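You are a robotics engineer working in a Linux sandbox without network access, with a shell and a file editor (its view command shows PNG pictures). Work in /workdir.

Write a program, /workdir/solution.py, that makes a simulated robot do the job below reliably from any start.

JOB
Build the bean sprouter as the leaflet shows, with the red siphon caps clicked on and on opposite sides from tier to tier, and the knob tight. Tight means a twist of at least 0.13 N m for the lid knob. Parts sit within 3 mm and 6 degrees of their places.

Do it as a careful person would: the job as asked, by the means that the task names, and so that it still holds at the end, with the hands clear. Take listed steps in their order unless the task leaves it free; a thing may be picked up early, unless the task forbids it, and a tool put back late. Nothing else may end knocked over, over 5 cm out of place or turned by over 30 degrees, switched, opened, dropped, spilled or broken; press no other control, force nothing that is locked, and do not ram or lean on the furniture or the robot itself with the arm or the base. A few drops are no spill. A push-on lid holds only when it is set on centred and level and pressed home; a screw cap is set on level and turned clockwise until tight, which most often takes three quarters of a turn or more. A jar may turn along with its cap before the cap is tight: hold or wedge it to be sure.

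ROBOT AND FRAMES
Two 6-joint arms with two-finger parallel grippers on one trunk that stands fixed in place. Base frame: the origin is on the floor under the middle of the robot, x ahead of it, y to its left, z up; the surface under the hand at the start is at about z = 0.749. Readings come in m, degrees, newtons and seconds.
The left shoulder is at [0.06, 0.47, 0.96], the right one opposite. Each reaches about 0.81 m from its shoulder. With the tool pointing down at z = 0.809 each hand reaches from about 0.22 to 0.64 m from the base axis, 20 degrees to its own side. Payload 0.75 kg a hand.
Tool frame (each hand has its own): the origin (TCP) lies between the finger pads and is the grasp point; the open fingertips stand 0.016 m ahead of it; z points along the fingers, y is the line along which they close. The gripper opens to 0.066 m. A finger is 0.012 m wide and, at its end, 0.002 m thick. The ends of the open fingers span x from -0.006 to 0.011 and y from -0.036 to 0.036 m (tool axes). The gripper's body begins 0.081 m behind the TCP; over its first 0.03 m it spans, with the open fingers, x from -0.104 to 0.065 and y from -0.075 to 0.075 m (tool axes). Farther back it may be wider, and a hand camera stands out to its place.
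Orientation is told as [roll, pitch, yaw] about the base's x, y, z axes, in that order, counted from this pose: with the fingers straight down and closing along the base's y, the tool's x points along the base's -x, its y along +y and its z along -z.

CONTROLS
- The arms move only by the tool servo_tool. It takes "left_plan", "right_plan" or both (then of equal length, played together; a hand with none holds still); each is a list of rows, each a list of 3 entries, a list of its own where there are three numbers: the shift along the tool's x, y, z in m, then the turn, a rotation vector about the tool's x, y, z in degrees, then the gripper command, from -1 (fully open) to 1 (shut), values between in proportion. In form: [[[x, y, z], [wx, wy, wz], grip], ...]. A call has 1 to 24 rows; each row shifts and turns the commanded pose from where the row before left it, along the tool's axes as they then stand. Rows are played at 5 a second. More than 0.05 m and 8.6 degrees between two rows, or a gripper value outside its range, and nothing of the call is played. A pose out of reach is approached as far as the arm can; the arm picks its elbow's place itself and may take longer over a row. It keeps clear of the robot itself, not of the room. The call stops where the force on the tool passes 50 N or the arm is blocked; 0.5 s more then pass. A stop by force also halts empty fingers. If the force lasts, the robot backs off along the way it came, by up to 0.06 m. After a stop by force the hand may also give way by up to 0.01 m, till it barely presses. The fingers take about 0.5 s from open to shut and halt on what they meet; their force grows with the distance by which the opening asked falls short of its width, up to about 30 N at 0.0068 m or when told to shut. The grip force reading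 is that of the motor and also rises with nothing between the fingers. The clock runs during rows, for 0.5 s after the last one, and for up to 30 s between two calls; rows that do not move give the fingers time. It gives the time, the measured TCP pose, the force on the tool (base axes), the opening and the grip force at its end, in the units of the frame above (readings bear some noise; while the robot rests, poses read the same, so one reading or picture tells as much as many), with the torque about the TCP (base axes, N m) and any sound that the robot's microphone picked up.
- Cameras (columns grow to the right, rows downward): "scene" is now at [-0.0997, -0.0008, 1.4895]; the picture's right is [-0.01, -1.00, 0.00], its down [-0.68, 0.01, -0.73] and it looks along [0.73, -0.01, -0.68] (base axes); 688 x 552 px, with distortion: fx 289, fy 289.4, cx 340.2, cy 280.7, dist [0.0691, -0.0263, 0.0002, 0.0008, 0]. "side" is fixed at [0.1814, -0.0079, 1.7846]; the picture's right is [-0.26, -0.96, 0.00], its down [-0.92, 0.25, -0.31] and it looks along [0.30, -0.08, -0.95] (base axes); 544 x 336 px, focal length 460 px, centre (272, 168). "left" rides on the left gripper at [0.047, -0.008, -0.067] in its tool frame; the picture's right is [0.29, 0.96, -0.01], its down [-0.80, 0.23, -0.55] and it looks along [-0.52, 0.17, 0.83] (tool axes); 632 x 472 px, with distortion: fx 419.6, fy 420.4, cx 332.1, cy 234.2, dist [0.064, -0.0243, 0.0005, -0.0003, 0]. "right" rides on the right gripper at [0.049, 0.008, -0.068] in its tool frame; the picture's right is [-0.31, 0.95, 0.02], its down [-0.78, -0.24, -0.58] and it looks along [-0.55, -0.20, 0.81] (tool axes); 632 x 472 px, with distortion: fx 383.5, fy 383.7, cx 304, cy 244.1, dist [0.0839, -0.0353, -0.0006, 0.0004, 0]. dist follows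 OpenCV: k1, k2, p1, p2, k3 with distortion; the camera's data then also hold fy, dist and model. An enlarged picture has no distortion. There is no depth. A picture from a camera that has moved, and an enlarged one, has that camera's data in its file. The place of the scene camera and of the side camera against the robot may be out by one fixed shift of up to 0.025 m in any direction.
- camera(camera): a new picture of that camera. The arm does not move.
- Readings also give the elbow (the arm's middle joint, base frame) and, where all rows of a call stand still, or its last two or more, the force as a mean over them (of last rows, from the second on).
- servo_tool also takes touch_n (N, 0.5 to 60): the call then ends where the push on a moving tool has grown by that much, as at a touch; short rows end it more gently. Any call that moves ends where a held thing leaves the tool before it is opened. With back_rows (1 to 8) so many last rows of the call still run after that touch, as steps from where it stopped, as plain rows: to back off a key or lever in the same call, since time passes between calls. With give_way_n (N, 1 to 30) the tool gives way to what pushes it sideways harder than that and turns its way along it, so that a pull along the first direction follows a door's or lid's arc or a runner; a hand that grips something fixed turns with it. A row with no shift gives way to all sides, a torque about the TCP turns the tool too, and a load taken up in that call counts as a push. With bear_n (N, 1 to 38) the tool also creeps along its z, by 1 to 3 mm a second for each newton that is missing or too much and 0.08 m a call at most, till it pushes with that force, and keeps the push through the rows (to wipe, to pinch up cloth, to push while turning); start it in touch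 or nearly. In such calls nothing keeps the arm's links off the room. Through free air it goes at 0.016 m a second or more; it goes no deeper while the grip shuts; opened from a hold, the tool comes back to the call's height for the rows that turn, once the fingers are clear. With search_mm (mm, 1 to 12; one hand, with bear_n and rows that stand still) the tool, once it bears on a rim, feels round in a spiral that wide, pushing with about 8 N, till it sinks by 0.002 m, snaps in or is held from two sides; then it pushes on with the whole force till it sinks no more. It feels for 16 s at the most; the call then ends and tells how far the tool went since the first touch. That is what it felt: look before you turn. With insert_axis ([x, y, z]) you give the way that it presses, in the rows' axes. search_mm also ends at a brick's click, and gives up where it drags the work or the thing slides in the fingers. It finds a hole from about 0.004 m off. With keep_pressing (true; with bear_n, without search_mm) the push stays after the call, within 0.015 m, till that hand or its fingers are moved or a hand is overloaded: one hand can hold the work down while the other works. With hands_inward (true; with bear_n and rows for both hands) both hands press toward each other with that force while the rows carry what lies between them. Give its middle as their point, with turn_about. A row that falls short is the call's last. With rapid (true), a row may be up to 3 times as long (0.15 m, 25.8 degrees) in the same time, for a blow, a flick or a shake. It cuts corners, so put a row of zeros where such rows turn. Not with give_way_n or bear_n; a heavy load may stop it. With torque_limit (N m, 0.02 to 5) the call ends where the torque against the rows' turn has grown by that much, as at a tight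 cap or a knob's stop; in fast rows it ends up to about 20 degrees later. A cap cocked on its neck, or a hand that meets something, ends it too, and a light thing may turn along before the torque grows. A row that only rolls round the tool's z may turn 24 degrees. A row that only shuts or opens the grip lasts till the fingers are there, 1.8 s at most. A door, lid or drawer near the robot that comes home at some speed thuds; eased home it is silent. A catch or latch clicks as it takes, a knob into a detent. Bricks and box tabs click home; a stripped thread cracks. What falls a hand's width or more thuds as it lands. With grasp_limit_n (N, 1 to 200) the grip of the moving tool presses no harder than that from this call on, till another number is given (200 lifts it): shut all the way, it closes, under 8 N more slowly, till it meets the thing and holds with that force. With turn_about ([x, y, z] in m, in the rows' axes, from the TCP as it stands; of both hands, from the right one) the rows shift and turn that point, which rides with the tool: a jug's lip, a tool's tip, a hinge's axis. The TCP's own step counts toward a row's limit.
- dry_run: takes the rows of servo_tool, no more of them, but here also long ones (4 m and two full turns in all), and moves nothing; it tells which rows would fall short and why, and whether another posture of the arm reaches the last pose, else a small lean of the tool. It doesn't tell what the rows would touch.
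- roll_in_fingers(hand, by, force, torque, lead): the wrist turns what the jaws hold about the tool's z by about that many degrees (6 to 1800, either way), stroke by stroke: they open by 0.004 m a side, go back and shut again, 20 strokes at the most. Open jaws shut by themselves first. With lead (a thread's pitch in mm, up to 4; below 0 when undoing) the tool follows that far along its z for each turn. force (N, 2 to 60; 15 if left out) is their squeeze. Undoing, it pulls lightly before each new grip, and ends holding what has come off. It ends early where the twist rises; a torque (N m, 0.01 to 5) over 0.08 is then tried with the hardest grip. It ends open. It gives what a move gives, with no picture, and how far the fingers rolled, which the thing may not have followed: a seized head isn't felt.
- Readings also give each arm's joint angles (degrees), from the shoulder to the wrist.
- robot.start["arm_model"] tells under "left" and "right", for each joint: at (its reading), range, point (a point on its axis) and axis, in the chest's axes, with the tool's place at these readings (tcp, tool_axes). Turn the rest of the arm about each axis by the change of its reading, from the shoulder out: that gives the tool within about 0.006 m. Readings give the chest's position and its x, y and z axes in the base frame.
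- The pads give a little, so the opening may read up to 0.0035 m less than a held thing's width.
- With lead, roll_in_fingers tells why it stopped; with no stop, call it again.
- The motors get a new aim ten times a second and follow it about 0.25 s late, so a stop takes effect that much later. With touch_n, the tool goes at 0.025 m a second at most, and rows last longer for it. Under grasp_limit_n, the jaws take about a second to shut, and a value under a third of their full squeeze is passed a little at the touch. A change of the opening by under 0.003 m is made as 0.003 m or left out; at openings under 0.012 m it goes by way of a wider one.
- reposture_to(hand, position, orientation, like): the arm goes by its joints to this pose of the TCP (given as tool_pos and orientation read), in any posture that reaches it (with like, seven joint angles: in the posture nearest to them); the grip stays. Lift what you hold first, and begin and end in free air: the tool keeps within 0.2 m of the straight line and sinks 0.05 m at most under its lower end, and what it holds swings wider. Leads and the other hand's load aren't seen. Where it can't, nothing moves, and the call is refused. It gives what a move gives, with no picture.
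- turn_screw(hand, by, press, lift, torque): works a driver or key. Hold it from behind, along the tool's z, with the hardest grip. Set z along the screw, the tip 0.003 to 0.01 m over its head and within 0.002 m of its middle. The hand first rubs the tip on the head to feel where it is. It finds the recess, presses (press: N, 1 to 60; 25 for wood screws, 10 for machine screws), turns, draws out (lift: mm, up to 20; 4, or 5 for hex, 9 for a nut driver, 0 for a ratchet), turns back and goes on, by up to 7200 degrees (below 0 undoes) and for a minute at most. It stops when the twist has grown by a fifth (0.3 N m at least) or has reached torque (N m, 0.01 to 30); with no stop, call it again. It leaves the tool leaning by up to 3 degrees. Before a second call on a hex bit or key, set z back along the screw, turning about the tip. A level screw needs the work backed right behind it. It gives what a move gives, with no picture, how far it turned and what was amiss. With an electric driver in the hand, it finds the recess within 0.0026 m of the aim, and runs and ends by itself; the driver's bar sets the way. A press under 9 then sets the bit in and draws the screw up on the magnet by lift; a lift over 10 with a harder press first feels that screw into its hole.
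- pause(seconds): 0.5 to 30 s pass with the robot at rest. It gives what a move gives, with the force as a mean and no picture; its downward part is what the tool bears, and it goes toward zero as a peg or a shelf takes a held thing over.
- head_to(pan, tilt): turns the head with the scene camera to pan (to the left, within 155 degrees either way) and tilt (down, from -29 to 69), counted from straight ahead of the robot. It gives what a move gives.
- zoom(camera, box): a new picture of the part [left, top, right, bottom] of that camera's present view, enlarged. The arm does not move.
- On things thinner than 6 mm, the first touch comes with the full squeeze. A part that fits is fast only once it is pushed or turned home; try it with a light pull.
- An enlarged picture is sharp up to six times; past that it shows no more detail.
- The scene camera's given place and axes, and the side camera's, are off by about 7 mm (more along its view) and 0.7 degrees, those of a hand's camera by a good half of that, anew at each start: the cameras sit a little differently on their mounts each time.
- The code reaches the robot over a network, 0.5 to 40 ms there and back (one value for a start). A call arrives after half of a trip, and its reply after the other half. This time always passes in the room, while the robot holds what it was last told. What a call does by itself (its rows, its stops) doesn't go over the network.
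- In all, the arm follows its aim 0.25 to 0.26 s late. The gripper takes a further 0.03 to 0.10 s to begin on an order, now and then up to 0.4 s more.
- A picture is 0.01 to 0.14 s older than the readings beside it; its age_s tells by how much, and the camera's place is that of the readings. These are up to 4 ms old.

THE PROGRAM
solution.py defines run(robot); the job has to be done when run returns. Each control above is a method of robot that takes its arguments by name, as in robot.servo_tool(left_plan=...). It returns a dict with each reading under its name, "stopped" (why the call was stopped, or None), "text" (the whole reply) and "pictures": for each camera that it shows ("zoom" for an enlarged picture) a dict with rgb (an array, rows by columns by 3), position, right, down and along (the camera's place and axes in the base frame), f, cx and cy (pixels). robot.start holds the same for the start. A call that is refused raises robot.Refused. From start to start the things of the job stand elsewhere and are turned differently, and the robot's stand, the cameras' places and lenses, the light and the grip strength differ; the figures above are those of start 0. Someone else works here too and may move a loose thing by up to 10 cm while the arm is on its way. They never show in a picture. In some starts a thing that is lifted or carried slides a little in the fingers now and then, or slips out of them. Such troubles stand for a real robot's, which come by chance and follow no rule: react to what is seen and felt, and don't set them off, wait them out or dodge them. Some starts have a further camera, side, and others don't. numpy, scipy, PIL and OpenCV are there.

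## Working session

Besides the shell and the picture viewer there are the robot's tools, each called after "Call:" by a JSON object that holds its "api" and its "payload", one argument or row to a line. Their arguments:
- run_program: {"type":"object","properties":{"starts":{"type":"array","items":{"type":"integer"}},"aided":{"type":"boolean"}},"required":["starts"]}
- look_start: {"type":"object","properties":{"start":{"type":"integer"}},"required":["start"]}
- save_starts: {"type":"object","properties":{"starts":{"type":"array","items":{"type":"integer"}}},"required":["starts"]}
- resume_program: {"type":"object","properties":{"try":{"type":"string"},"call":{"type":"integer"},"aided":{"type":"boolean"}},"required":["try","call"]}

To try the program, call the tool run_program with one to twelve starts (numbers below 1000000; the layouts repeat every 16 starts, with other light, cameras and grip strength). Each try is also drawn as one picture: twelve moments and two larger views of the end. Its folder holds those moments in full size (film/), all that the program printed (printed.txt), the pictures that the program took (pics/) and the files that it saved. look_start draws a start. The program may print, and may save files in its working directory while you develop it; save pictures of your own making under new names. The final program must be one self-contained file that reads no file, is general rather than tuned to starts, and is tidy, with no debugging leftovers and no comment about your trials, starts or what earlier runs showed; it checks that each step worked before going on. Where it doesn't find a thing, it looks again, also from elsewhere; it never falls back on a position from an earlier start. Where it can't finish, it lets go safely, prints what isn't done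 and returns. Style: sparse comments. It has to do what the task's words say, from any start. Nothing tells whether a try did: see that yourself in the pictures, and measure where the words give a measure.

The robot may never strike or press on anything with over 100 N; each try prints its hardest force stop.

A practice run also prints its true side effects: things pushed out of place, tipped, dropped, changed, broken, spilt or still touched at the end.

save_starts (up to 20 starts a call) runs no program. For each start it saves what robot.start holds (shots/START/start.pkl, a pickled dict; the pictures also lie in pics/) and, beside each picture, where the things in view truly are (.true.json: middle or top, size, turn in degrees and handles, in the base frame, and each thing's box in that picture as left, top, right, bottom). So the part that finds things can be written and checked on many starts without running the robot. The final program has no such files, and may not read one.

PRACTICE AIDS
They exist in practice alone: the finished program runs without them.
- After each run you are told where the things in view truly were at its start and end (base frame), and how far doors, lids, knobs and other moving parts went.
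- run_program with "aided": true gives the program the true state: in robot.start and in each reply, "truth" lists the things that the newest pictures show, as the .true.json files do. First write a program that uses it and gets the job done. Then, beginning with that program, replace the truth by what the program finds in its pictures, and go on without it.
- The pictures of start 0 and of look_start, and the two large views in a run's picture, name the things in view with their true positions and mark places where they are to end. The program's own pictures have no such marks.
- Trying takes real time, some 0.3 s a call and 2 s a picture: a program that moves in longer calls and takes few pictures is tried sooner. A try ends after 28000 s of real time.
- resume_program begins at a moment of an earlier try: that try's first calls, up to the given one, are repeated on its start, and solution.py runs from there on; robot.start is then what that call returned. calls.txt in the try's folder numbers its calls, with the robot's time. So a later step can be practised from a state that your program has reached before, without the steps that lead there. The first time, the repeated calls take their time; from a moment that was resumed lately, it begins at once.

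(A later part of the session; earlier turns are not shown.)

```bash
cd /workdir && cat src/s5_*.py src/s6_*.py
```

```text
# ---------------------------------------------------------------- finding and following the parts

SHOVES = np.outer([1, 4, 12], spread(2.5, 0.1, 0.02, 1.7))
TUMBLES = np.outer([1, 3], spread(2, 2.5, 2, 2.5))
SLIPS = np.outer([1, 3.5], [2, 0.3, 2, 1 * DEG, 4 * DEG, 1.5 * DEG])


class World:
    def __init__(self, robot):
        self.robot, self.belief = robot, Belief()
        self.gains = {name: grey_gain(picture) for name, picture in robot.start['pictures'].items()}
        self.head = self.belief.add(spread(11, 11, 0.6, 0.6))
        self.arms = [Arm(robot, self.belief, name) for name in ('left', 'right')]
        self.things, self.ghosts, self.overview = [], [], None
        self.missing = [Thing(self.belief, kind) for kind in KINDS for _ in range(kind.count)]

    @property
    def size(self):
        return self.belief.x[SIZE]

    def all(self, kind):
        return [thing for thing in self.things if thing.kind is kind]

    def hand_view(self, arm):
        view = View(self.robot.camera(camera=arm.name)['pictures'][arm.name], self.gains[arm.name])
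        view.arm, view.pose = arm, lambda x, q=arm.q: arm.pose(x, q) @ arm.lens(x)
        return view

    def scene_view(self, points, focal):
        """The head camera's view, enlarged to this focal length round each of the points."""
        if self.overview is None:
            self.robot.head_to(pan=0, tilt=52)
            self.overview = View(self.robot.camera(camera='scene')['pictures']['scene'], 1)
        whole, tiles = self.overview, []
        half = np.array(whole.size) * whole.f / focal / 2
        for middle in whole.pixel(moved(inv(nudge(whole.stated, self.belief.x[self.head])), np.array(points, float))):
            middle = np.clip(middle, half, whole.size - half)
            box = np.r_[middle - half, middle + half].round().astype(int).tolist()
            tiles.append(self.robot.zoom(camera='scene', box=box)['pictures']['zoom'])
        view = View(mosaic(tiles) if len(tiles) > 1 else tiles[0], self.gains['scene'])
        view.arm, view.pose = None, lambda x: nudge(view.stated, x[..., self.head])
        return view

    def table_view(self):
        return self.scene_view([(450, y, 780) for y in (440, -20, -480)], 1000)

    def blank(self, view, thing=None):
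        """Blanks out the hands, and what stands in front of the thing."""
        eye = view.pose(self.belief.x)
        bodies = [moved(arm.pose(), body) for arm in self.arms for body in arm.bodies()[:4 if arm is view.arm else None]]
        if thing is not None:
            away = norm(thing.hull().mean(0) - eye[:3, 3])
            for other in self.things:
                hull = other.hull()
                if other.kind is not TRAY and other.base is not thing and not thing.rests_on(other):
                    bodies += [hull] if norm(hull.mean(0) - eye[:3, 3]) < away else []
        view.hide([moved(inv(eye), body) for body in bodies])

    def in_view(self, view, thing):
        return lambda x: scaled(inv(view.pose(x)) @ thing.pose(x), 1 / x[..., SIZE])

    def match(self, view, thing, *looser):
        self.blank(view, thing)
        expected, best = self.belief.predict(self.in_view(view, thing), *looser), None
        for seed in range(3):
            match = Match(view, thing.kind.shapes, *expected, seed)
            if best is None or match.quality > best.quality:
                best = match
            if best.quality > 0.85:
                break
        return best

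    def accept(self, view, thing, match):
        through_arm = (view.arm is not None) != (thing.base in self.arms)
        pivot = shift(z=85) if view.arm else match.pose
        sigma = spread(0.35, 0.35, 0.15, 0.15) if through_arm else spread(0.12, 0.12, 0.08, 0.08)
        slack = gap(nudge(pivot, np.diag(sigma)) @ inv(pivot) @ match.pose, match.pose).T
        self.belief.update(match.residual(self.in_view(view, thing), slack))
        if thing.kind in (TRAY, TANK):
            thing.votes += self.spout_votes(view, thing.kind, match.pose)

    def see(self, view, thing, shown=0.25, quality=0.55, doubts=(), loose=None):
        """Measures a thing. If it is not as expected, what it stands on may have moved by one of `doubts`."""
        match, loose = self.match(view, thing), loose or thing.root()
        for sigma in doubts:
            if match.quality < 0.8 and match.shown >= shown:
                wider = self.match(view, thing, loose.block, sigma)
                if wider.quality > 0.75 and wider.quality * wider.shown > max(1.25 * match.quality * match.shown, shown):
                    loose.loosen(sigma)
                    match = wider
        found = match.shown >= shown and match.quality >= quality and match.surprise < 8
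        if found:
            if match.surprise > 4 and len(doubts):
                loose.loosen(doubts[0])
            self.accept(view, thing, match)
        return found

    def spout_votes(self, view, kind, M):
        """For each quarter turn, how much the picture shows a spout, and a tray's ribs, where they would be."""
        def level(tint, points):
            pixels = view.pixel(moved(M @ turn(z=QUARTER * np.arange(4)), points))
            return view.sample(tint, pixels), view.clear[view.index(pixels)].all(1)
        circle = contour(1, 1, 0, 3)[0]
        (top, _), (around, clear) = [level('cream' if kind is TRAY else 'white', SPOUT + r * circle) for r in (2, 6.5)]
        votes = clear * np.clip(8 * (np.median(top, 1) / (np.median(around, 1) + 1) - 1), -0.3, 1)
        if kind is TRAY:
            for side in (1, -1):
                ribs, clear = level('green', cuboid((SLOT - 3.4, SLOT + 3.4), (47.5 * side, 50 * side), (-15, -21, -27)))
                votes += clear * np.clip(np.median(ribs, 1) / 12, 0, 1)
        return votes

    def see_fingers(self, view):
        """The fingers' outline tells how the camera sits on its bracket."""
        def pose_of(x):
            return inv(view.arm.lens(x))
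        view.hide([])
        shapes = [Solid('black', finger) for finger in both_fingers(FINGER, view.arm.width)]
        match = max((Match(view, shapes, *self.belief.predict(pose_of), seed) for seed in range(3)),
                    key=lambda match: match.quality)
        if match.quality > 0.5:
            self.belief.update(match.residual(pose_of, np.diag(spread(0.15, 0.3, 0.1, 0.1))))

    def stand(self, thing, x, y, yaw, sigma):
        thing.put(Spot(thing.kind.level, x, y), shift(z=thing.kind.height) @ turn(z=yaw), sigma)

    def candidates(self, view, kind, level, tolerance):
        """Places on a level, as (x, y, yaw), where the outline of a kind meets edges; the best first."""
        eye = inv(view.pose(self.belief.x))
        step = tolerance * (1 if kind.big else 0.8)
        offsets = cuboid(np.arange(-40, 40, step), np.arange(-40, 40, step), [0])
        shifts = frame(offsets @ eye[:3, :3].T / self.size, np.eye(3))
        found = []
        for cell in cuboid(range(220, 720, 80), range(-640, 641, 80), [level + kind.height * self.size]):
            at = view.index(view.pixel(moved(eye, cell + offsets)))
            if not (view.clear[at] & ((view.tints[kind.shapes[0].tint][at] > 12) | (kind is TRAY))).any():
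                continue
            for yaw in np.arange(0, kind.period, tolerance / 45):
                M = scaled(eye @ shift(*cell) @ turn(z=yaw), 1 / self.size)
                score = view.likeness(kind.shapes, M, shifts @ M, 0.7 * tolerance * view.f[0] / max(M[2, 3], 50))
                found += [(score[i], *(cell + offsets[i])[:2], yaw) for i in np.argsort(-score)[:3 if kind.big else 30]]
        chosen = []
        for score, *place in sorted(found, reverse=True):
            if score < 0.4 or len(chosen) > 3 * kind.count + 4:
                break
            if all(norm(np.subtract(place, other)[:2]) > (20 if kind.half.max() > 50 else 10) for other in chosen):
                chosen.append(place)
        return iter(chosen)

    def looks_right(self, view, kind, M):
        """Whether the inside of a fitted outline has the colour of the kind, and a divider has two ends."""
        shape, mask = kind.shapes[0], np.zeros_like(view.clear)
        for value, margin in ((1, 7), (0, 2), (2, 0)):
            view.paint(mask, moved(M, shape.points.reshape(-1, 3)), value, margin)
        around, inside = [(mask == value) & (view.clear > 0) for value in (1, 2)]
        if not (inside.any() and around.any()):
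            return False
        if kind is DIVIDER:
            here, *along = view.likeness(kind.shapes, M, M @ shift(y=[0, -50, 50]), 1.5)
            if max(along) > 0.85 * here:
                return False
        tint = view.tints[shape.tint][inside]
        if shape.tint == 'cream':
            pale = view.tints['white'] > 0.7 * view.rgb.max(2)
            return (pale[inside].mean() > 0.85 and (kind is KNOB or pale[around].mean() > 0.7)
                    and np.median(tint) > np.median(view.tints['cream'][around]) + 12)
        return (np.mean(tint > 0.15 * view.rgb[inside].max(1)) > 0.6) != (kind is TRAY)

    def crowded(self, thing):
        middle = thing.pose()[None, :3, 3]
        return any((np.abs(moved(inv(other.pose()), middle)[0, :2]) < other.kind.half + 0.5 * thing.kind.half.min()).all()
                   for other in self.things if other is not thing and other.base not in self.arms)

    def spot(self, view, thing, places, doubt):
        """Stands the thing at the first of the places where it shows and no other part is."""
        for place in places:
            self.stand(thing, *place, doubt)
            if self.crowded(thing) or any(kind is thing.kind and norm(at - place[:2]) < 20 for kind, at in self.ghosts):
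                continue
            match = self.match(view, thing)
            if (match.shown > 0.5 and match.quality > (0.62 if thing.kind is DIVIDER else 0.78)
                    and self.looks_right(view, thing.kind, match.pose)):
                thing.votes, thing.misses = np.zeros(4), 0
                thing.loosen(spread(200, 0, 0, 30))
                self.accept(view, thing, match)
                if not self.crowded(thing):
                    return True
        return False

    def lose(self, thing):
        self.things.remove(thing)
        self.missing.append(thing)

    def survey(self, view, tidy=False):
        """Looks for the missing parts. While all is tidy, each stands on its own board."""
        for kind in KINDS:
            wanted = [thing for thing in self.missing if thing.kind is kind]
            if wanted:
                self.blank(view)
                places = self.candidates(view, kind, self.belief.x[kind.level], 6 if kind is TRAY else 5 if kind.big else 3.5)
                doubt = spread(4, 1 if kind.big else 0.3, 0.15, 3) if tidy else spread(9, 12, 3 if kind.big else 0.5, 3)
                for thing in wanted:
                    if self.spot(view, thing, places, doubt):
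                        self.missing.remove(thing)
                        self.things.append(thing)


# ---------------------------------------------------------------- choosing grasps

HOVER = 45
PINCH = shift(3, 0, 10)
GRIP_DOUBT = np.array([1, 0.4, 1.3, 1.2 * DEG, 1.2 * DEG, 0.7 * DEG])


def hand_points(opening):
    def between(a, b, n):
        return np.linspace(a, b, n).reshape(-1, 3)
    edges = np.linspace(FINGER[:4], FINGER[4:], 8)
    finger = np.r_[between(edges[:, [0, 2]], edges[:, [1, 3]], 3), FINGER_ROOT]
    return np.concatenate(both_fingers(finger, opening) + [between(box[::2], box[::2][[1, 3, 0, 2]], 4) for box in PALM])


def opening_for(kind, size):
    return {CAP: 18 * size + 10, KNOB: 30 * size + 10, LID: 22 * size + 14}.get(kind, 13)


def grasps(kind, size):
    """Tool poses in the axes of a part, and how unwelcome each is."""
    if kind in (CAP, KNOB, LID):
        pinches = [(0, 0, 6 if kind is LID else -11, yaw) for yaw in np.arange(0, 360, 15) * DEG]
    elif kind is DIVIDER:
        pinches = [(0, y, -12, yaw) for y, yaw in ((-16, QUARTER), (-28, QUARTER), (16, -QUARTER), (28, -QUARTER))]
    else:
        pinches = [(*turn(z=wall)[:2, :2] @ [53.7, along], -16, wall + flip) for wall in QUARTER * np.arange(4)
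                   for along in (0, 12, -12, 26, -26) for flip in (QUARTER, -QUARTER)]
        pinches = [p for p in pinches if kind is not TRAY or abs(p[0] - SLOT) > 20]
    x, y, z, yaw, lean = np.array([(*pinch, lean) for pinch in pinches for lean in range(-40, 41, 8)]).T
    poses = shift(size * x, size * y, size * z) @ turn(z=yaw) @ DOWN @ turn(y=lean * DEG)
    off_centre = np.abs(x * np.cos(yaw) + y * np.sin(yaw))
    return poses @ shift(0 if kind is KNOB else -3, 0, -12), (lean / 12) ** 2 + (off_centre / 20) ** 2


def strain(arm, poses, rise):
    room = np.minimum(arm.solve(poses)[1], arm.solve(shift(z=rise) @ poses)[1])
    return np.where(room < 3, 1000 - room, 0) + (np.maximum(35 - room, 0) / 20) ** 2


def crowding(world, poses, opening, ignore):
    points, cost = moved(poses, hand_points(opening)), 0
    for thing in world.things:
        T = thing.pose()
        if thing is not ignore and norm(T[:2, 3] - poses[..., :2, 3], axis=-1).min() < 200:
            local = moved(inv(T), points)
            half = thing.kind.half * world.size
            corner = min(half.min(), 15 if thing.kind is KNOB else 9)
            beside = norm(np.maximum(np.abs(local[..., :2]) - half + corner, 0), axis=-1) - corner
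            if thing.kind in (TRAY, TANK, BASIN):
                beside = np.maximum(beside, -3 - beside)
            room = np.maximum(beside, local[..., 2]) - np.where(hand_points(opening)[:, 2] < -35, 8, 0)
            cost = cost + (np.maximum(7 - room.min(-1), 0) / 1.5) ** 2
    middles = np.array([thing.pose()[:2, 3] for thing in world.things])
    overhang = np.maximum(points[..., 0] - middles[:, 0].max(), middles[:, 1].min() - points[..., 1]).max(-1)
    return cost + (np.maximum(overhang - 80, 0) / 40) ** 2


class Plan:
    """The best arm and grasp for carrying a thing to `place`, and the spin about the vertical it arrives with."""

    def __init__(self, world, thing, place):
        kind, start = thing.kind, thing.pose() @ thing.key()
        opening = opening_for(kind, world.size)
        spins = turn(z=np.arange(0, 2 * np.pi - 0.01, max(kind.period, 15 * DEG)))
        if thing.base in world.arms:
            arms, holds, unwelcome = [thing.base], inv(thing.local() @ thing.key())[None], 0
        else:
            arms, (holds, unwelcome) = world.arms, grasps(kind, world.size)
            unwelcome = unwelcome + crowding(world, start @ holds, opening, thing)
        ends = (place @ spins @ holds[:, None]).reshape(-1, 4, 4)
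        _, first, same = np.unique(ends.round(2), axis=0, return_index=True, return_inverse=True)
        ends, same = ends[first], same.reshape(len(holds), -1)
        awkward = 0.3 * (1 + ends[:, 0, 0])
        if kind is CAP:
            awkward += crowding(world, ends, opening + 3, thing)
        self.thing, self.cost = thing, np.inf
        for arm in arms:
            cost = (strain(arm, ends, 20 if kind is KNOB else HOVER) + awkward)[same]
            cost += 0.1 * np.abs(arm.solve(ends)[0][same, 5] - arm.solve(start @ holds)[0][:, 5:])
            if thing.base is not arm:
                cost += (unwelcome + strain(arm, start @ holds, HOVER))[:, None]
            if kind in (TRAY, TANK):
                cost[:, 1:] += [200, 300, 200]
            i, j = np.unravel_index(cost.argmin(), cost.shape)
            if cost[i, j] < self.cost:
                self.cost, self.arm, self.hold, self.spin = cost[i, j], arm, holds[i], spins[j]


def vantage(arm, point, distance, roll):
    """A pose that looks at the point, from as nearly above as the arm reaches."""
    outward = point - arm.shoulder[:3, 3]
    poses = (shift(*point) @ turn(z=np.arctan2(outward[1], outward[0])) @ turn(y=-DEG * np.arange(0, 50, 3))
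             @ shift(z=distance) @ turn(z=roll * DEG) @ DOWN)
    room = arm.solve(poses)[1]
    return poses[np.argmax(np.minimum(room, 15))]


def building_site(world, view):
    """A pose for the basin on bare table, where both arms can work on the stack."""
    basin, (left, right) = world.all(BASIN)[0], world.arms
    eye = inv(view.pose(world.belief.x))
    grid = vector(*np.meshgrid(np.arange(150, 700, 2), np.arange(-450, 350, 2), indexing='ij'), world.belief.x[TABLE])
    at = view.index(view.pixel(moved(eye, grid)))
    brightness = np.log(cv2.medianBlur(view.tints['white'][at], 5) + 5)
    under, around = [view.paint(np.zeros_like(view.valid), moved(eye, basin.hull()), 1, margin)[at] > 0 for margin in (12, 45)]
    even = cv2.morphologyEx(brightness, cv2.MORPH_GRADIENT, np.ones((3, 3))) < 0.12
    bare = under | even & (brightness > np.median(brightness[around & ~under]) - 0.3) & (view.valid[at] > 0)
    others = [thing for thing in world.things if thing is not basin]
    front = min(thing.hull()[:, 0].min() for thing in others) - 15
    bare &= grid[..., 0] > front
    patches = cv2.connectedComponents(np.uint8(bare), connectivity=4)[1]
    room = 2 * cv2.distanceTransform(np.uint8(patches == np.median(patches[under])), cv2.DIST_C, 3) - 55 * world.size

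    def away(T):
        return norm(grid[..., :2] - T[:2, 3], axis=-1)
    cost = np.maximum(8 - room, 0) ** 2
    cost += (np.maximum(away(right.shoulder) - 495, 0) / 8) ** 2 + (np.maximum(away(left.shoulder) - 480, 0) / 30) ** 2
    for thing in others:
        cost += (np.maximum((190 if thing.kind.big else 160) - away(thing.pose()), 0) / 15) ** 2
    return grid.reshape(-1, 3)[cost.argmin()]
```

```bash
cd /workdir && cat src/s7_*.py; cat src/d_log.py
```

```text
# ---------------------------------------------------------------- the job

ORDER = (BASIN, *3 * (TRAY, DIVIDER, CAP), TANK, CAP, LID, KNOB)
RESTS = {TRAY: shift(z=TIER), TANK: shift(z=TIER), LID: shift(z=3), KNOB: shift(z=31),
         DIVIDER: shift(SLOT, 0, -8), CAP: shift(SPOUT[0], 0, -14)}
ENTRY = {TRAY: 6, TANK: 6, LID: 7, KNOB: 10, DIVIDER: 34, CAP: 11}
PECKS = ((0, 0), (0, 0), (1.3, 1.3), (-1.3, -1.3), (1.3, -1.3), (-1.3, 1.3))
ROLL = DEG * np.eye(6)[5]
TIGHT = 0.26


class Job:
    def __init__(self, robot):
        self.world = World(robot)
        self.belief = self.world.belief
        self.fitted, self.tight = [], False
        self.site = self.origin = None

    @property
    def top(self):
        return [thing for thing in self.fitted if thing.kind.big][-1]

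    def loose(self, kind):
        return [thing for thing in self.world.all(kind) if thing not in self.fitted]

    def travel(self, arm, T):
        top = max([830] + [thing.hull()[:, 2].max() for thing in self.world.things if thing.base not in self.world.arms])
        arm.travel(T, top + 90)

    def park(self, arm):
        home = shift(270, 520 * arm.side, 1050) @ DOWN
        if norm(gap(arm.pose(), home)[:3]) > 80:
            self.travel(arm, home)

    def engage(self, arm, T):
        for other in self.world.arms:
            if other is not arm:
                self.park(other)
        self.travel(arm, T)

    def views(self, arm, thing):
        yield self.world.hand_view(arm)
        yield self.world.scene_view([thing.pose()[:3, 3]], 1600)

    def calibrate(self, arm):
        world = self.world
        own = [thing for thing in world.things if arm.side * (thing.pose()[1, 3] + 80) > 0 and thing.kind is not BASIN]
        groups = [[thing] for thing in own if thing.kind.big] + [[t for t in own if t.kind is k] for k in (CAP, DIVIDER)]
        targets = [np.mean([thing.pose()[:3, 3] for thing in group], 0) for group in groups + [world.all(BASIN)] if group]
        for k, target in enumerate(targets):
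            self.engage(arm, vantage(arm, target, (150, 100, 120)[k % 3], (0, 70, -70, 20, -50)[k % 5]))
            view = world.hand_view(arm)
            if k in (0, len(targets) - 1):
                world.see_fingers(view)
            for thing in sorted(world.things, key=lambda thing: norm(thing.pose()[:3, 3] - target))[:7]:
                world.see(view, thing, 0.4 if thing.kind.big else 0.8, 0.8)

    def search(self):
        """Goes over the table with the hands' cameras while any part is missing."""
        for arm in self.world.arms[::-1]:
            for x, y in ((340, 60), (540, 100), (540, 380), (340, 400)):
                if self.world.missing and not arm.held:
                    self.engage(arm, vantage(arm, vector(x, arm.side * y - 60, 780), 210, 0))
                    arm.grip(66)
                    self.world.survey(self.world.hand_view(arm))

    def take_stock(self):
        """After a mishap: clears the view and checks where everything is."""
        world = self.world
        for arm in world.arms:
            if arm.held:
                arm.grip(0)
                if arm.width < 0.5:
                    world.lose(arm.held)
                    arm.held = None
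            self.park(arm)
        view = world.table_view()
        while self.fitted and not world.see(view, self.top, 0.2, 0.6, SHOVES[:len(self.fitted)]):
            del self.fitted[self.fitted.index(self.top):]
        for thing in world.things.copy():
            if thing in self.fitted or thing.base in world.arms:
                continue
            if thing.misses > 1:
                world.ghosts.append((thing.kind, thing.pose()[:2, 3]))
            hidden = world.match(view, thing).shown < 0.4 and not thing.misses
            if thing.misses > 1 or not (hidden or world.see(view, thing, 0.4, 0.65, TUMBLES, thing)):
                world.lose(thing)
        for thing in world.things.copy():
            if any(thing.rests_on(other) for other in world.missing):
                world.lose(thing)
        world.survey(view)
        self.search()

    def confirm(self, arm, thing):
        thing.loosen(spread(0.7, 0.3, 0.15, 0.7))
        if not self.world.see(self.world.hand_view(arm), thing, 0.06, 0.55, SHOVES[:1], thing):
            thing.misses += 1
            raise Trouble(f'the {thing.kind.name} is not where it was')

    def fetch(self, plan):
        world, arm, thing, kind = self.world, plan.arm, plan.thing, plan.thing.kind
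        side, hold = thing.votes.argmax(), thing.key() @ plan.hold

        def target(height=0):
            return shift(z=height) @ thing.pose() @ hold
        arm.opening = 66
        self.engage(arm, target(HOVER + 10))
        self.confirm(arm, thing)
        arm.opening = opening_for(kind, world.size)
        arm.lower(target(24), 12, 9)
        self.confirm(arm, thing)
        thing.misses = 0
        arm.settle(target(), 1.2)
        if arm.lower(target(), 7, 9) > 4:
            raise Trouble(f'the fingers did not get round the {kind.name}')
        arm.grip(0)
        if not (0.6 < arm.width < 5 if kind in (BASIN, TRAY, TANK, DIVIDER) else 12 < arm.width):
            arm.grip(opening_for(kind, world.size))
            raise Trouble(f'the fingers missed the {kind.name}')
        self.origin = thing.base, thing.rest @ turn(z=QUARTER * side)
        off = gap(inv(arm.pose()) @ target() @ PINCH, PINCH) * [1, 0, 1, 0, 1, kind is LID]
        thing.put(arm, scaled(nudge(PINCH, off) @ inv(plan.hold @ PINCH), 1 / world.size), GRIP_DOUBT, PINCH)
        thing.votes, arm.held = np.roll(thing.votes, -side), thing
        arm.move(shift(z=50) @ arm.pose())
        world.see(world.hand_view(arm), thing, 0.05, 0.55, SLIPS)

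    def sight(self, arm, base):
        """Measures the held part against what it goes on."""
        world, thing = self.world, arm.held
        base.root().loosen(spread(0.4, 0.01, 0.01, 0.3))
        thing.loosen(0.2 * SLIPS[0])
        seen = np.any([(world.see(view, base, 0.08, 0.5, SHOVES[:2]), world.see(view, thing, 0.05, 0.55, SLIPS))
                       for view in self.views(arm, base)], 0)
        if arm.width < 0.5 or not seen.all():
            raise Trouble(f'the {thing.kind.name} is not seen over the {base.kind.name}')

    def release(self, arm, base, rest, sigma):
        arm.ease()
        thing, arm.held = arm.held, None
        thing.put(base, rest, sigma)
        arm.grip(opening_for(thing.kind, self.world.size) + 3)
        arm.move(shift(z=70) @ arm.pose())

    def set_down(self, arm, base, rest):
        T = base.pose(self.belief.x) @ scaled(rest, self.world.size) @ inv(arm.held.local())
        self.engage(arm, shift(z=HOVER) @ T)
        arm.lower(shift(z=9) @ T, 12, 8)
        arm.lower(shift(z=-25) @ T, 3, 6, 28)
        self.release(arm, base, rest, spread(4, 0.1, 0.05, 3))

    def insert(self, arm, base, rest):
        """Lowers the held part into its seat; where it catches, lifts it and tries a little aside."""
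        thing, kind = arm.held, arm.held.kind
        entry = ENTRY[kind] * self.world.size

        def target(height=0, aside=(0, 0)):
            return base.pose() @ shift(*aside, height) @ scaled(rest, self.world.size) @ inv(thing.local())
        self.engage(arm, target(entry + 35))
        self.sight(arm, base)
        for attempt, aside in enumerate(PECKS[:3 if kind.big else None]):
            if attempt:
                arm.ease()
                arm.move(target(entry + 20))
            if arm.lower(target(entry + 8), 10, 8) > 3:
                raise Trouble(f'something is in the way of the {kind.name}')
            arm.settle(target(), 1.2)
            self.sight(arm, base)
            arm.lower(target(entry + 2.5, aside), 2.5, 8)
            arm.settle(target(0, aside), 0.7)
            left = arm.lower(target(-6, aside), 2.5, 7, 6 + min(entry - 3, 20)) - 6
            if left < (3.5 if kind.big else 6):
                return
        if not kind.big:
            arm.ease()
            raise Trouble(f'the {kind.name} does not go in')

    def press(self, arm, force, depth):
        """Pushes harder step by step, until it snaps."""
        floor = arm.pose()[2, 3] - depth
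        for _ in range(20):
            if 'snap' in arm.heard or arm.push > force or arm.pose()[2, 3] < floor:
                break
            arm.play([arm.aim + arm.give(3.5)])

    def tamp(self, arm, cap):
        """Presses a cap home with the tips of the shut fingers."""
        T = frame(cap.pose()[:3, 3], arm.pose()[:3, :3]) @ shift(-3.8, 0, -15)
        arm.grip(0)
        arm.lower(shift(z=7) @ T, 10, 8)
        arm.settle(T, 1)
        arm.lower(shift(z=-6) @ T, 2.5, 7, 9)
        self.press(arm, 42, 6)
        arm.ease()
        arm.move(shift(z=60) @ arm.pose())

    def inspect(self, arm, thing):
        """Checks that a part which was let go sits in its place."""
        world, kind, seen = self.world, thing.kind, False
        thing.root().loosen(SHOVES[0] * (1 if kind in (CAP, KNOB) else 0.4))
        for view in self.views(arm, thing):
            if not kind.big:
                world.see(view, thing.base, doubts=SHOVES[:2])
            seen |= world.see(view, thing, 0.15, 0.55, TUMBLES, thing)
        corners = moved(thing.local(), kind.body) - moved(scaled(thing.rest, world.size), kind.body)
        high, aside = corners[:, 2].max(), norm(corners.mean(0)[:2])
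        if not seen or high > (4 if kind.big else 7) or aside > (15 if kind is BASIN else 3.5):
            raise Trouble(f'the {kind.name} does not sit in its place')

    def choose_tier(self):
        """The next tray or the tank, and its rest: the choice that leaves the easiest carries."""
        world, kind = self.world, ORDER[len(self.fitted)]
        tiers = self.loose(TRAY) + self.loose(TANK)
        rests = RESTS[kind] @ turn(z=QUARTER * np.arange(4))
        firsts = range(4) if self.top.kind is BASIN else [2]
        cost = {(thing, k): Plan(world, thing, shift(z=TIER) @ self.top.pose() @ rests[k]).cost
                for thing in tiers for k in {*firsts, 0}}
        orders = [(*trays, *self.loose(TANK)) for trays in itertools.permutations(self.loose(TRAY))]
        orders = [order for order in orders if order[0] in self.due(kind)]
        order, first = min(itertools.product(orders, firsts),
                           key=lambda c: sum(cost[thing, (c[1] + 2 * k) % 4] for k, thing in enumerate(c[0])))
        return [order[0]], rests[first]

    def due(self, kind):
        """The parts that may come next; one that is in hand or on the stack goes first."""
        things = self.loose(kind)
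        if not things:
            raise Trouble(f'no {kind.name} was found')
        return [thing for thing in things if not isinstance(thing.base, Spot)] or things

    def fit_next(self):
        world, kind = self.world, ORDER[len(self.fitted)]
        for arm in world.arms:
            if arm.held and arm.held.kind is not kind:
                self.set_down(arm, *self.origin)
        things = self.due(kind)
        if kind is BASIN:
            base, rest = self.site, shift(z=BASIN.height)
        else:
            base, rest = self.top, RESTS[kind]
        if kind in (TRAY, TANK):
            things, rest = self.choose_tier()
        place = base.pose(self.belief.x) @ scaled(rest, world.size)
        plan = min((Plan(world, thing, place) for thing in things), key=lambda plan: plan.cost)
        arm, thing = plan.arm, plan.thing
        if plan.cost > 1000:
            if arm.held:
                self.set_down(arm, *self.origin)
            raise Trouble(f'the {kind.name} cannot be brought to its place')
        if not arm.held:
            self.fetch(plan)
        if kind is BASIN:
            self.set_down(arm, base, rest @ plan.spin)
        else:
            arm.heard = ''
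            self.insert(arm, base, rest @ plan.spin)
            if kind is CAP:
                self.press(arm, 36, 5)
            self.release(arm, base, rest @ plan.spin, spread(0.6, 1 if kind.big else 3, 0.7, 0.7))
        self.inspect(arm, thing)
        if kind is CAP and 'snap' not in arm.heard:
            self.tamp(arm, thing)
        if kind in (TRAY, TANK) and (plan.spin @ thing.key())[0, 0] < 0.5:
            raise Trouble(f'the {kind.name} still has to be turned')
        self.fitted.append(thing)

    def take_knob(self, arm, T):
        """Grips the knob afresh with the wrist wound back, and bears on it lightly."""
        arm.grip(opening_for(KNOB, self.world.size) + 4)
        T = T @ turn(z=-150 * DEG - arm.solve(T)[0][5])
        arm.play([arm.aim + ROLL * (-150 - arm.q[5] / DEG)])
        if arm.pose()[2, 3] < T[2, 3] - 3:
            arm.move(shift(z=10) @ T)
        arm.lower(shift(z=22) @ T, 12, 9)
        arm.settle(T, 1)
        arm.lower(shift(z=1) @ T, 7, 9)
        arm.settle(T, 1)
        arm.grip(0)
        arm.relaxed = arm.aim - arm.q
        if arm.width < 22:
            raise Trouble('the fingers missed the lid knob')

    def tighten(self):
        """Runs the knob down, then twists it while pressing the stack on the table so that it cannot turn along."""
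        world, lid, knob = self.world, self.top, self.fitted[-1]

        def target():
            return shift(*knob.pose()[:3, 3]) @ DOWN
        arm = max(world.arms, key=lambda arm: arm.solve(target())[1])
        above = shift(z=50) @ target()
        self.engage(arm, above @ turn(z=-150 * DEG - arm.solve(above)[0][5]))
        twists, twist, held_back = [], 0, 0
        try:
            for _ in range(8):
                lid.root().loosen(SHOVES[0])
                knob.loosen(spread(0.2, 1, 0.2, 0.2))
                view = world.hand_view(arm)
                world.see(view, lid, 0.15, doubts=SHOVES)
                world.see(view, knob)
                self.take_knob(arm, target())
                while arm.q[5] < 145 * DEG and held_back < 80:
                    snug = twist > 0.07
                    held_back += snug
                    force = np.clip(0.6 * ((16 if snug else 6) - arm.push), -3, 4)
                    arm.play([arm.aim + arm.give(force) + ROLL * (0 if twist > TIGHT else 0.7 if snug else 16)])
                    before, twist = twist, arm.twist - np.percentile(twists or [0.04], 40)
                    if not snug:
                        twists.append(arm.twist)
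                    if min(before, twist) > TIGHT:
                        self.tight = True
                        return
                arm.ease()
            raise Trouble('the knob does not get tight')
        finally:
            arm.ease()
            arm.grip(opening_for(KNOB, world.size) + 10)
            arm.move(shift(z=70) @ arm.pose())

    def prepare(self):
        world = self.world
        for arm in world.arms:
            self.park(arm)
        view = world.table_view()
        world.survey(view, tidy=True)
        for arm in world.arms:
            self.calibrate(arm)
        self.search()
        self.due(BASIN)
        self.site = Spot(TABLE, *building_site(world, view)[:2])

    def build(self):
        for _ in range(12):
            try:
                if self.site is None:
                    self.prepare()
                else:
                    self.take_stock()
                while len(self.fitted) < len(ORDER):
                    self.fit_next()
                if not self.tight:
                    self.tighten()
                return
            except (Trouble, self.world.robot.Refused) as trouble:
                print(f'Setback: {trouble}')

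    def withdraw(self):
        for arm in self.world.arms:
            if arm.held:
                self.set_down(arm, *self.origin)
            self.park(arm)


def run(robot):
    job = Job(robot)
    job.build()
    job.withdraw()
    undone = [f'fit the {kind.name}' for kind in ORDER[len(job.fitted):]] + ['tighten the knob'] * (not job.tight)
    print('Not done: ' + ', '.join(undone) if undone else 'The sprouter is built.')


import pickle, traceback
np.set_printoptions(precision=2, suppress=True, linewidth=200)
_log = open('log.txt', 'w'); _D = dict(n=0, calls=0, t=0, view=None, items=[], truth={}); _P = []
_NAMES = {'sprouter basin': BASIN, 'seed tray': TRAY, 'seed divider': DIVIDER, 'water tank': TANK, 'sprouter lid': LID, 'siphon cap': CAP, 'lid knob': KNOB}
def note(*a):
    a = [round(float(x), 2) if isinstance(x, (float, np.floating)) else x for x in a]
    print(f"[{_D['calls']} {_D['t']:.0f}s]", *a, file=_log, flush=True)
class _Robot:
    def __init__(s, r): s.r = r; s.start = r.start; s.Refused = r.Refused
    def __getattr__(s, name):
        def call(**k):
            _D['calls'] += 1; r = getattr(s.r, name)(**k); _D['t'] = r.get('t', _D['t'])
            extra = {k: v for k, v in r.items() if not k.startswith(('left', 'right', 'chest', 'head')) and k not in ('text', 't', 'pictures', 'truth', 'taken', 'stops so far') and not k.startswith('stopped ') and v}
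            if extra: note('   EXTRA', str(extra)[:300])
            if r.get('pictures'): _D['truth'] = r.get('truth') or []; _D['pic'] = list(r['pictures'].values())[0]
            return r
        return call
def _flush():
    v = _D['view']
    if v is None: return
    im = np.uint8(np.clip((np.clip(v.rgb, 0, 255) / 255) ** .75 * 255, 0, 255))
    for shapes, M, col, clear in _D['items']:
        for s in shapes:
            for p in v.pixel(moved(M, v.trace(s, M)[0]))[::2]:
                if abs(p).max() < 5000 and clear[v.index(p)]: cv2.circle(im, tuple((p * 16).astype(int).tolist()), 16, col, -1, cv2.LINE_AA, 4)
    cv2.imwrite(f'v{v.n:04d}.jpg', im[..., ::-1], [1, 90]); _D['view'] = None; _D['items'] = []
def _wrap(cls, name):
    def deco(f):
        old = getattr(cls, name); setattr(cls, name, lambda self, *a, **k: f(old, self, *a, **k))
    return deco
def _vs_truth(world, thing):
    b = thing.kind.body; c = moved(thing.pose(), np.array([[0, 0, 5.5 if thing.kind is LID else b[:, 2].min() / 2]]) * world.size)[0]
    ts = [t for t in _D['truth'] if _NAMES.get(t['name']) is thing.kind]
    if not ts: return ''
    t = min(ts, key=lambda t: norm(1000 * np.array(t['centre']) - c))
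    yaw = np.arctan2(thing.pose()[1, 0], thing.pose()[0, 0]) / DEG
    return f"true-est {np.round(1000 * np.array(t['centre']) - c, 1)} yaw {(t['yaw'] - yaw + 45) % 90 - 45:.1f} tilt {t['tilt']}/{np.arccos(min(1, thing.pose()[2, 2])) / DEG:.1f} z {t.get('foot_top_z')}"
def _newview(old, self, *a, **k):
    _flush(); v = old(self, *a, **k); v.n = _D['calls']; _D['view'] = v; v.pic = _D['pic']; return v
_wrap(World, 'hand_view')(_newview); _wrap(World, 'scene_view')(_newview)
@_wrap(World, 'match')
def _(old, self, view, thing, *a, **k):
    M0, S0 = self.belief.predict(self.in_view(view, thing)); m = old(self, view, thing, *a, **k)
    if m.shown > .03 and view.size[0] < 900:
        note(f"   v{view.n} {view.arm.name if view.arm else 'scene'} {thing.kind.name}{' held' if thing.base in self.arms else ''} q{m.quality:.2f} s{m.shown:.2f} z{m.surprise:.1f}", gap(inv(M0) @ m.pose, np.eye(4)) / spread(1, 1, 1, 1), _vs_truth(self, thing))
        _P.append((view.n, thing.kind.name, thing.base in self.arms, M0, S0, m.pose, m.quality, thing.block.start, view.arm and view.arm.name, [a.q for a in self.arms], np.packbits(view.clear)))
    if view is _D['view'] and (m.quality > .75 or view.size[0] < 900): _D['items'].append((thing.kind.shapes, m.pose, (255, 0, 255) if m.quality > .6 else (255, 255, 0), view.clear))
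    return m
@_wrap(Arm, 'lower')
def _(old, self, T, *a, **k):
    _D['trace'] = (T, [])
    try: return old(self, T, *a, **k)
    finally: note('   lower', ' '.join(_D.pop('trace')[1]))
@_wrap(Arm, 'settle')
def _(old, self, T, *a, **k):
    _D['trace'] = (T, []); r = old(self, T, *a, **k); tr = _D.pop('trace')[1]
    if tr: note('   settle', ' '.join(tr))
    return r
@_wrap(Arm, 'read')
def _(old, self, r):
    old(self, r)
    if 'twist' in _D and 'trace' not in _D: _D['twist'].append(f'{self.q[5] / DEG:.0f}/{self.push:.0f}N/{self.twist:.2f}' + ('o' if self.opening else ''))
    if 'trace' in _D:
        e = gap(self.pose(), _D['trace'][0]); _D['trace'][1].append(f'({e[0]:.1f},{e[1]:.1f},{e[2]:.1f}|{norm(e[3:]) / DEG:.1f}|{self.push:.0f}N)')
@_wrap(Job, 'fetch')
def _(old, self, p):
    t = p.thing
    note('FETCH', t.kind.name, t.pose()[:3, 3], 'size', f'{self.world.size:.4f}', p.arm.name, 'cost', p.cost, p.hold[:3, 3], 'lean', np.arccos(-p.hold[2, 2]) / DEG, 'votes', t.votes)
    old(self, p); note('  width', p.arm.width)
@_wrap(Job, 'insert')
def _(old, self, arm, base, rest):
    try: old(self, arm, base, rest)
    finally: arm.held and note('PLACED', arm.held.kind.name, gap(arm.held.pose(), base.pose() @ scaled(rest, self.world.size)) / spread(1, 1, 1, 1), 'slip', self.belief.x[arm.held.block] / spread(1, 1, 1, 1))
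@_wrap(Job, 'inspect')
def _(old, self, arm, thing):
    try: old(self, arm, thing)
    finally: note('AFTER', thing.kind.name, self.belief.x[thing.block] / spread(1, 1, 1, 1), thing.votes if thing.votes.any() else '')
@_wrap(Job, 'press')
def _(old, self, arm, *a):
    _D['trace'] = (arm.pose(), [])
    try: return old(self, arm, *a)
    finally: note('   press', ' '.join(_D.pop('trace')[1]))
@_wrap(Job, 'tighten')
def _(old, self):
    _D['twist'] = []
    try: return old(self)
    finally: note('TWIST', ' '.join(_D.pop('twist')))
@_wrap(World, 'survey')
def _(old, self, view, *a, **k):
    m = list(self.missing); old(self, view, *a, **k)
    note('SURVEY', f'v{view.n}', 'found', len(m) - len(self.missing), [(t.kind.name, t.pose()[:3, 3].round()) for t in m if t in self.things] if len(m) < 8 else '', 'missing', [t.kind.name for t in self.missing])
_print = print
def print(*a, **k):
    if 'file' not in k: note('PRINT', *a)
    _print(*a, **k)
_run = run
def run(robot):
    try: _run(_Robot(robot))
    except Exception: note(traceback.format_exc()); raise
    finally: _flush(); pickle.dump(_P, open('matches.pkl', 'wb'))
```

```bash
cd /workdir && cat ed.py ev.sh lg.sh mk.sh vw.py && cat lib.py && ls runs
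```

```text
def sub(f,*pairs):
    import glob; f=glob.glob('/workdir/src/'+f+'*')[0]; s=open(f).read()
    for a,b in zip(pairs[::2],pairs[1::2]):
        assert a in s,a
        s=s.replace(a,b)
    open(f,'w').write(s)
def between(f,a,b,new):
    import glob; f=glob.glob('/workdir/src/'+f+'*')[0]; s=open(f).read()
    i=s.index(a); j=s.index(b,i+1) if b else len(s); open(f,'w').write(s[:i]+new+s[j:])
#!/bin/bash
# ev.sh RUN [N] : main events
grep -E "FETCH|PLACED|AFTER|PRINT|EXTRA|SURVEY" runs/$1*/log.txt | sed -E 's/^\[([0-9]+) [0-9]+s\]/\1/; s/seed |siphon |water |Setback: //g; s/ +/ /g; s/\[ /[/g; s/votes.*//; s/(AFTER[^]]*\]).*/\1/; s/size [0-9.]+ //; s/([0-9]\.[0-9])[0-9]+/\1/g' | cut -c1-130 | awk -v a=${2:-0} -v b=${3:-9999} '$1>=a&&$1<=b'
#!/bin/bash
# lg.sh RUN FROM TO [grep -v pattern] : compact log between call numbers
awk -F'[][ ]' -v a=$2 -v b=$3 '/^\[/{n=$2} n>=a&&n<=b' runs/$1*/log.txt | grep -v -E "${4:-^$}" | sed -E 's/^\[([0-9]+) [0-9]+s\]/\1/; s/seed |siphon |water //g; s/ z \[[0-9., ]*\]$//; s/true-est/T/; s/ +/ /g; s/\[ /[/g' | cut -c1-${W:-330}
#!/bin/bash
cd /workdir; cat src/s[0-9]_*.py > solution.py; for f in "$@"; do cat src/d_$f.py >> solution.py; done; python3 -c "compile(open('solution.py').read(),'s','exec')"; wc -l solution.py
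# vw.py RUN:N[:tint] ... : first (nominal) matches drawn on view, beside the tint map
exec(open('lib.py').read())
ims=[];R={}
for a in sys.argv[1:]:
    name,n,*t=a.split(':'); n=int(n); r=R.setdefault(name,None) or Run(name); R[name]=r; v=r.view(n); items=[]; seen=set()
    for m in r.M:
        if m[0]==n and m[7] not in seen:
            seen.add(m[7]); v.clear=np.unpackbits(m[10])[:v.valid.size].reshape(v.valid.shape)
            items.append(([k for k in KINDS if k.name==m[1]][0].shapes,m[5],(255,255,0) if m[2] else (255,0,255)))
    ims.append(draw(v,items,.9))
    if t: ims.append(cv2.resize(np.repeat(np.uint8(np.clip(v.tints[t[0]]*(4 if t[0]=='green' else 2),0,255))[...,None],3,2),None,fx=.9,fy=.9))
show(ims,3 if len(ims)!=4 else 2)
import os; os.environ["OMP_NUM_THREADS"]=os.environ["OPENBLAS_NUM_THREADS"]="1"
import pickle, glob, sys, time
for _f in sorted(glob.glob('/workdir/src/s[0-9]_*.py')): exec(compile(open(_f).read(),_f,'exec'))
np.set_printoptions(precision=2,suppress=True,linewidth=200)
def readT(r,h): return frame(1000*np.array(r[h+'_tool_pos']),Rotation.from_euler('xyz',r[h+'_orientation'],degrees=True).as_matrix())@DOWN
def draw(view,items,k=1.5,gamma=.75):
    im=np.uint8(np.clip((np.clip(view.rgb,0,255)/255)**gamma*255,0,255))
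    im[view.clear==0]=im[view.clear==0]*.8+np.array([25,25,0])
    im=cv2.resize(im,None,fx=k,fy=k,interpolation=cv2.INTER_CUBIC)
    for it in items:
        shapes,M=it[:2]; col=it[2] if len(it)>2 else (255,0,255)
        for s in shapes:
            for p in view.pixel(moved(M,view.trace(s,M)[0])):
                if abs(p).max()<5000: cv2.circle(im,tuple((((p+.5)*k-.5)*16).astype(int).tolist()),18,col,-1,cv2.LINE_AA,4)
    return im
def show(ims,cols=3,name='pics/m.png'):
    h=max(i.shape[0] for i in ims); w=max(i.shape[1] for i in ims)
    M=np.zeros((h*((len(ims)+cols-1)//cols),w*cols,3),np.uint8)
    for k,i in enumerate(ims): M[k//cols*h:k//cols*h+i.shape[0],k%cols*w:k%cols*w+i.shape[1]]=i
    cv2.imwrite('/workdir/'+name,M[...,::-1])
def edge_pixels(v,shape,M,reach=3):
    P,n=v.trace(shape,M); C=moved(M,P); u=v.pixel(C); ok=(v.clear[v.index(u)]>0)&(C[:,2]>15)
    o,f,J,_=v.edges([shape],M,reach)
    return (u[ok]+o[:,None]*n[ok])[f]
def hull_dist(v,shape,M,q):
    u=v.pixel(moved(M,shape.points)); h=u[cv2.convexHull(np.float32(u),returnPoints=False)[:,0]]
    e=np.roll(h,-1,0)-h; n=unit(e[:,::-1]*[1,-1]); n*=np.sign(np.sum(n*(h-h.mean(0)),1))[:,None]
    return (q@n.T-np.sum(n*h,1)).max(1)
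def gn(f,z,its=4,c=1.):
    for _ in range(its):
        r=f(z); J=np.stack([(f(z+1e-3*e)-r)*1e3 for e in np.eye(len(z))],1); w=1/(1+(r/c)**2)**2
        H=J.T*w@J+np.eye(len(z)); z=z-np.linalg.solve(H,J.T*w@r+z)
    return z,f(z),np.sqrt(np.diag(inv(H)))
def plot(curves,w=300,h=220,title='',xr=None,yr=None):
    im=np.full((h,w,3),255,np.uint8); A=np.concatenate([np.c_[x,y] for x,y in curves]); lo,hi=A.min(0)-1e-6,A.max(0)+1e-6
    if xr: lo[0],hi[0]=xr
    if yr: lo[1],hi[1]=yr
    for (x,y),c in zip(curves,itertools.cycle([(220,0,0),(0,150,0),(0,0,220),(200,150,0),(0,170,170),(170,0,170)])):
        p=np.int32((np.c_[x,y]-lo)/(hi-lo)*[w-10,-(h-24)]+[5,h-5]); cv2.polylines(im,[p],False,c,1,cv2.LINE_AA)
        for a in p: cv2.circle(im,tuple(a.tolist()),1,c,-1)
    cv2.putText(im,f'{title} x{lo[0]:.1f}..{hi[0]:.1f} y{lo[1]:.2f}..{hi[1]:.2f}',(2,12),0,.4,(0,0,0)); cv2.rectangle(im,(0,0),(w-1,h-1),(150,150,150)); return im
NAMES={'sprouter basin':BASIN,'seed tray':TRAY,'seed divider':DIVIDER,'water tank':TANK,'sprouter lid':LID,'siphon cap':CAP,'lid knob':KNOB}
class Replay:
    def __init__(s,st):
        s.L=pickle.load(open(f'/workdir/runs/009_start{st}/log.pkl','rb')); s.start=pickle.load(open(f'/workdir/shots/{st%16}/start.pkl','rb')); s.start['pictures']['scene']=s.L[0]['pic']; s.i=0
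        for h,y in(('left',.52),('right',-.52)): s.start[h+'_tool_pos']=[.27,y,1.05]
        s.truth=list({(t['name'],tuple(t['centre'])):t for l in s.L for t in l['truth']}.values())
    def head_to(s,**k): pass
    def camera(s,camera): return {'pictures':{'scene':s.L[0]['pic']}}
    def zoom(s,**k): s.i+=1; return {'pictures':{'zoom':s.L[s.i]['pic']}}
import json
class Run:
    def __init__(s,name):
        s.dir=glob.glob(f'/workdir/runs/{name}*')[0]; s.st=int(s.dir.split('start')[-1])
        calls=[l.split() for l in open(s.dir+'/calls.txt')]
        ns=[int(c[0]) for c in calls if c[3] in('camera','zoom')]
        fs=sorted([f for f in glob.glob(s.dir+'/pics/*.png') if '/000_' not in f],key=lambda f:int(f.split('/')[-1].split('_')[0]))
        s.files=dict(zip(ns,fs)); s.M=pickle.load(open(s.dir+'/matches.pkl','rb'))
        s.gains={c:grey_gain(s.load(f'{s.dir}/pics/000_{c}.png')) for c in('left','right','scene')}; s.gains['zoom']=s.gains['scene']
        if os.path.exists(f'/workdir/shots/{s.st}'):
            s.start=pickle.load(open(f'/workdir/shots/{s.st}/start.pkl','rb'))
            s.truth=list({(t['name'],tuple(t['centre'])):t for f in glob.glob(f'/workdir/shots/{s.st}/pics/*.true.json') for t in json.load(open(f))['things'] if t['name'] in NAMES}.values())
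    def load(s,f): return dict(json.load(open(f[:-3]+'json')),rgb=cv2.imread(f)[...,::-1])
    def cam(s,n): return s.files[n].split('_')[-1][:-4]
    def view(s,n,table=False): return View(mosaic([s.load(s.files[k]) for k in(n-2,n-1,n)]) if table else s.load(s.files[n]),s.gains[s.cam(n)])
002_start0
003_start0
004_start0
005_start12
005_start6
006_start0
006_start12
007_start0
008_start0
009_start17
009_start18
009_start19
009_start20
009_start21
009_start23
009_start24
009_start25
009_start26
009_start27
009_start29
009_start31
010_start0
011_start0
011_start12
011_start17
011_start6
012_start18
013_start18
013_start33
013_start35
013_start36
014_start33
015_start33
017_start18
017_start36
017_start37
017_start38
019_start18
019_start36
019_start37
019_start38
```

View /workdir/start0/pics/000_scene.png

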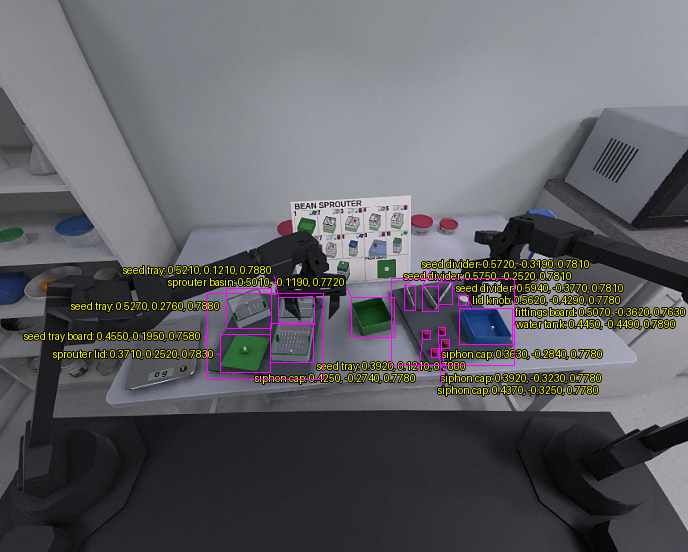

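```bash
cd /workdir && for s in 18 36 37 38; do echo == $s; ./ev.sh 019_start$s | grep -E "SURVEY|PRINT" | head -8; done; cat t1.py; cat w3.py | head -30
```

```text
== 18
7 SURVEY v7 found 14 missing []
361 PRINT the tray is not seen over the tray
366 SURVEY v366 found 0 [] missing []
446 PRINT the divider is not seen over the tray
451 SURVEY v451 found 0 [] missing []
454 PRINT the divider is not seen over the tray
459 SURVEY v459 found 0 [] missing []
462 PRINT the divider is not seen over the tray
== 36
7 SURVEY v7 found 14 missing []
243 PRINT the tray does not sit in its place
247 SURVEY v247 found 0 [] missing []
269 PRINT the tray is not seen over the tray
274 SURVEY v274 found 1 [('tray', array([460., 0., 790.]))] missing ['cap', 'divider']
277 SURVEY v277 found 1 [('divider', array([441., 54., 781.]))] missing ['cap']
280 SURVEY v280 found 0 [] missing ['cap']
283 SURVEY v283 found 0 [] missing ['cap']
== 37
7 SURVEY v7 found 14 missing []
28 PRINT the basin is not where it was
32 SURVEY v32 found 1 [('basin', array([582., -60., 797.]))] missing []
511 PRINT the cap does not sit in its place
515 SURVEY v515 found 0 [] missing []
531 PRINT the cap is not seen over the tank
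536 SURVEY v536 found 0 [] missing ['tank']
539 SURVEY v539 found 0 [] missing ['tank']
== 38
7 SURVEY v7 found 14 missing []
63 PRINT the tray is not where it was
67 SURVEY v67 found 0 [] missing []
402 PRINT the right arm was stopped: stopped in row 23 (right hand): the force on the tool passed its limit at 56 N (the readings 
406 SURVEY v406 found 0 [] missing []
407 PRINT the right arm was stopped: stopped in row 16 (right hand): the force on the tool passed its limit at 61 N (the readings 
411 SURVEY v411 found 1 [('divider', array([554., -127., 799.]))] missing []
517 PRINT the right arm was stopped: stopped in row 1 (right hand): the force on the tool passed its limit at 50 N (the readings a
exec(open('lib.py').read())
ims=[]
for st in [int(a) for a in sys.argv[1:]] or (17,18,19,20,21,23,24,25,26,27,29,31):
    r=Replay(st); w=World(r); t0=time.process_time(); v=w.table_view(); w.survey(v,True); miss=[t.kind.name for t in w.missing]; dt=time.process_time()-t0
    A=np.array([t.pose()[:2,3] for t in w.things]); A1=np.c_[A,np.ones(len(A))]; P=A+[1e3*np.array(t['centre'][:2]) for t in r.truth if 'basin' in t['name']][0]-A[4]
    for _ in range(3):
        tr=[min((t for t in r.truth if NAMES.get(t['name']) is th.kind),key=lambda t:norm(1e3*np.array(t['centre'][:2])-p)) for th,p in zip(w.things,P)]
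        B=1e3*np.array([t['centre'][:2] for t in tr]); P=A1@np.linalg.lstsq(A1,B,rcond=None)[0]
    ye=[]
    for th,t in zip(w.things,tr):
        T=th.pose()@th.key(); per=360 if th.kind in(TRAY,TANK) else th.kind.period/DEG
        ye.append(abs((np.arctan2(T[1,0],T[0,0])/DEG-t['yaw']+per/2)%per-per/2))
    print(st,f'{dt:.0f}s',miss,'s',w.size.round(3),tr[0]['size'][0]/.11//.001/1e3,'pos',norm(P-B,axis=1).max().round(1),'yaw',np.max(ye).round(1),np.array([w.match(v,t).quality for t in w.things]),np.array([np.diff(np.sort(t.votes))[-1] for t in w.things if t.kind in(TRAY,TANK)]))
    w.blank(v); ims.append(draw(v,[(t.kind.shapes,w.in_view(v,t)(w.belief.x)) for t in w.things],1))
show(ims[:3],1)
exec(open('lib.py').read())
from collections import defaultdict
S=defaultdict(list)
for name in('013_start33','013_start35','013_start18','017_start36','017_start38'):
    r=Run(name); seen=set(); first={}; last=None
    for n,kind,held,M0,S0,pose,qual,block,arm,qs,clear in r.M:
        if held: first.setdefault(block,n)
        if name[:3]=='017' and n>(143 if '36' in name else 110): break
        if kind not in('divider','lid knob','lid') or (n,block) in seen: continue
        seen.add((n,block))
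        if n!=last: v=r.view(n); last=n
        v.clear=np.unpackbits(clear)[:v.valid.size].reshape(v.valid.shape)
        K=[k for k in KINDS if k.name==kind][0]
        m=Match(v,K.shapes,M0,S0+np.diag(spread(.5,2,.3,.3)**2))
        if m.shown<.1: continue
        ray=unit(M0[:3,3]); d=m.pose[:3,3]-M0[:3,3]
        S[kind,'hand' if arm else 'scene','held' if held else 'board' if n<first.get(block,9999) else 'seat'].append((m.quality,m.shown,d@ray,norm(d-ray*(d@ray)),Match(v,K.shapes,M0@shift(-12,0,0),S0).quality))
for k in sorted(S):
    a=np.array(S[k]); print(k,len(a),'q',np.percentile(a[:,0],[0,10,50]),'shown',a[:,1].mean().round(2),'depth',a[:,2].mean().round(2),a[:,2].std().round(2),'lat',np.median(a[:,3]).round(2),'null',np.percentile(a[:,4],[50,90,100]))
```

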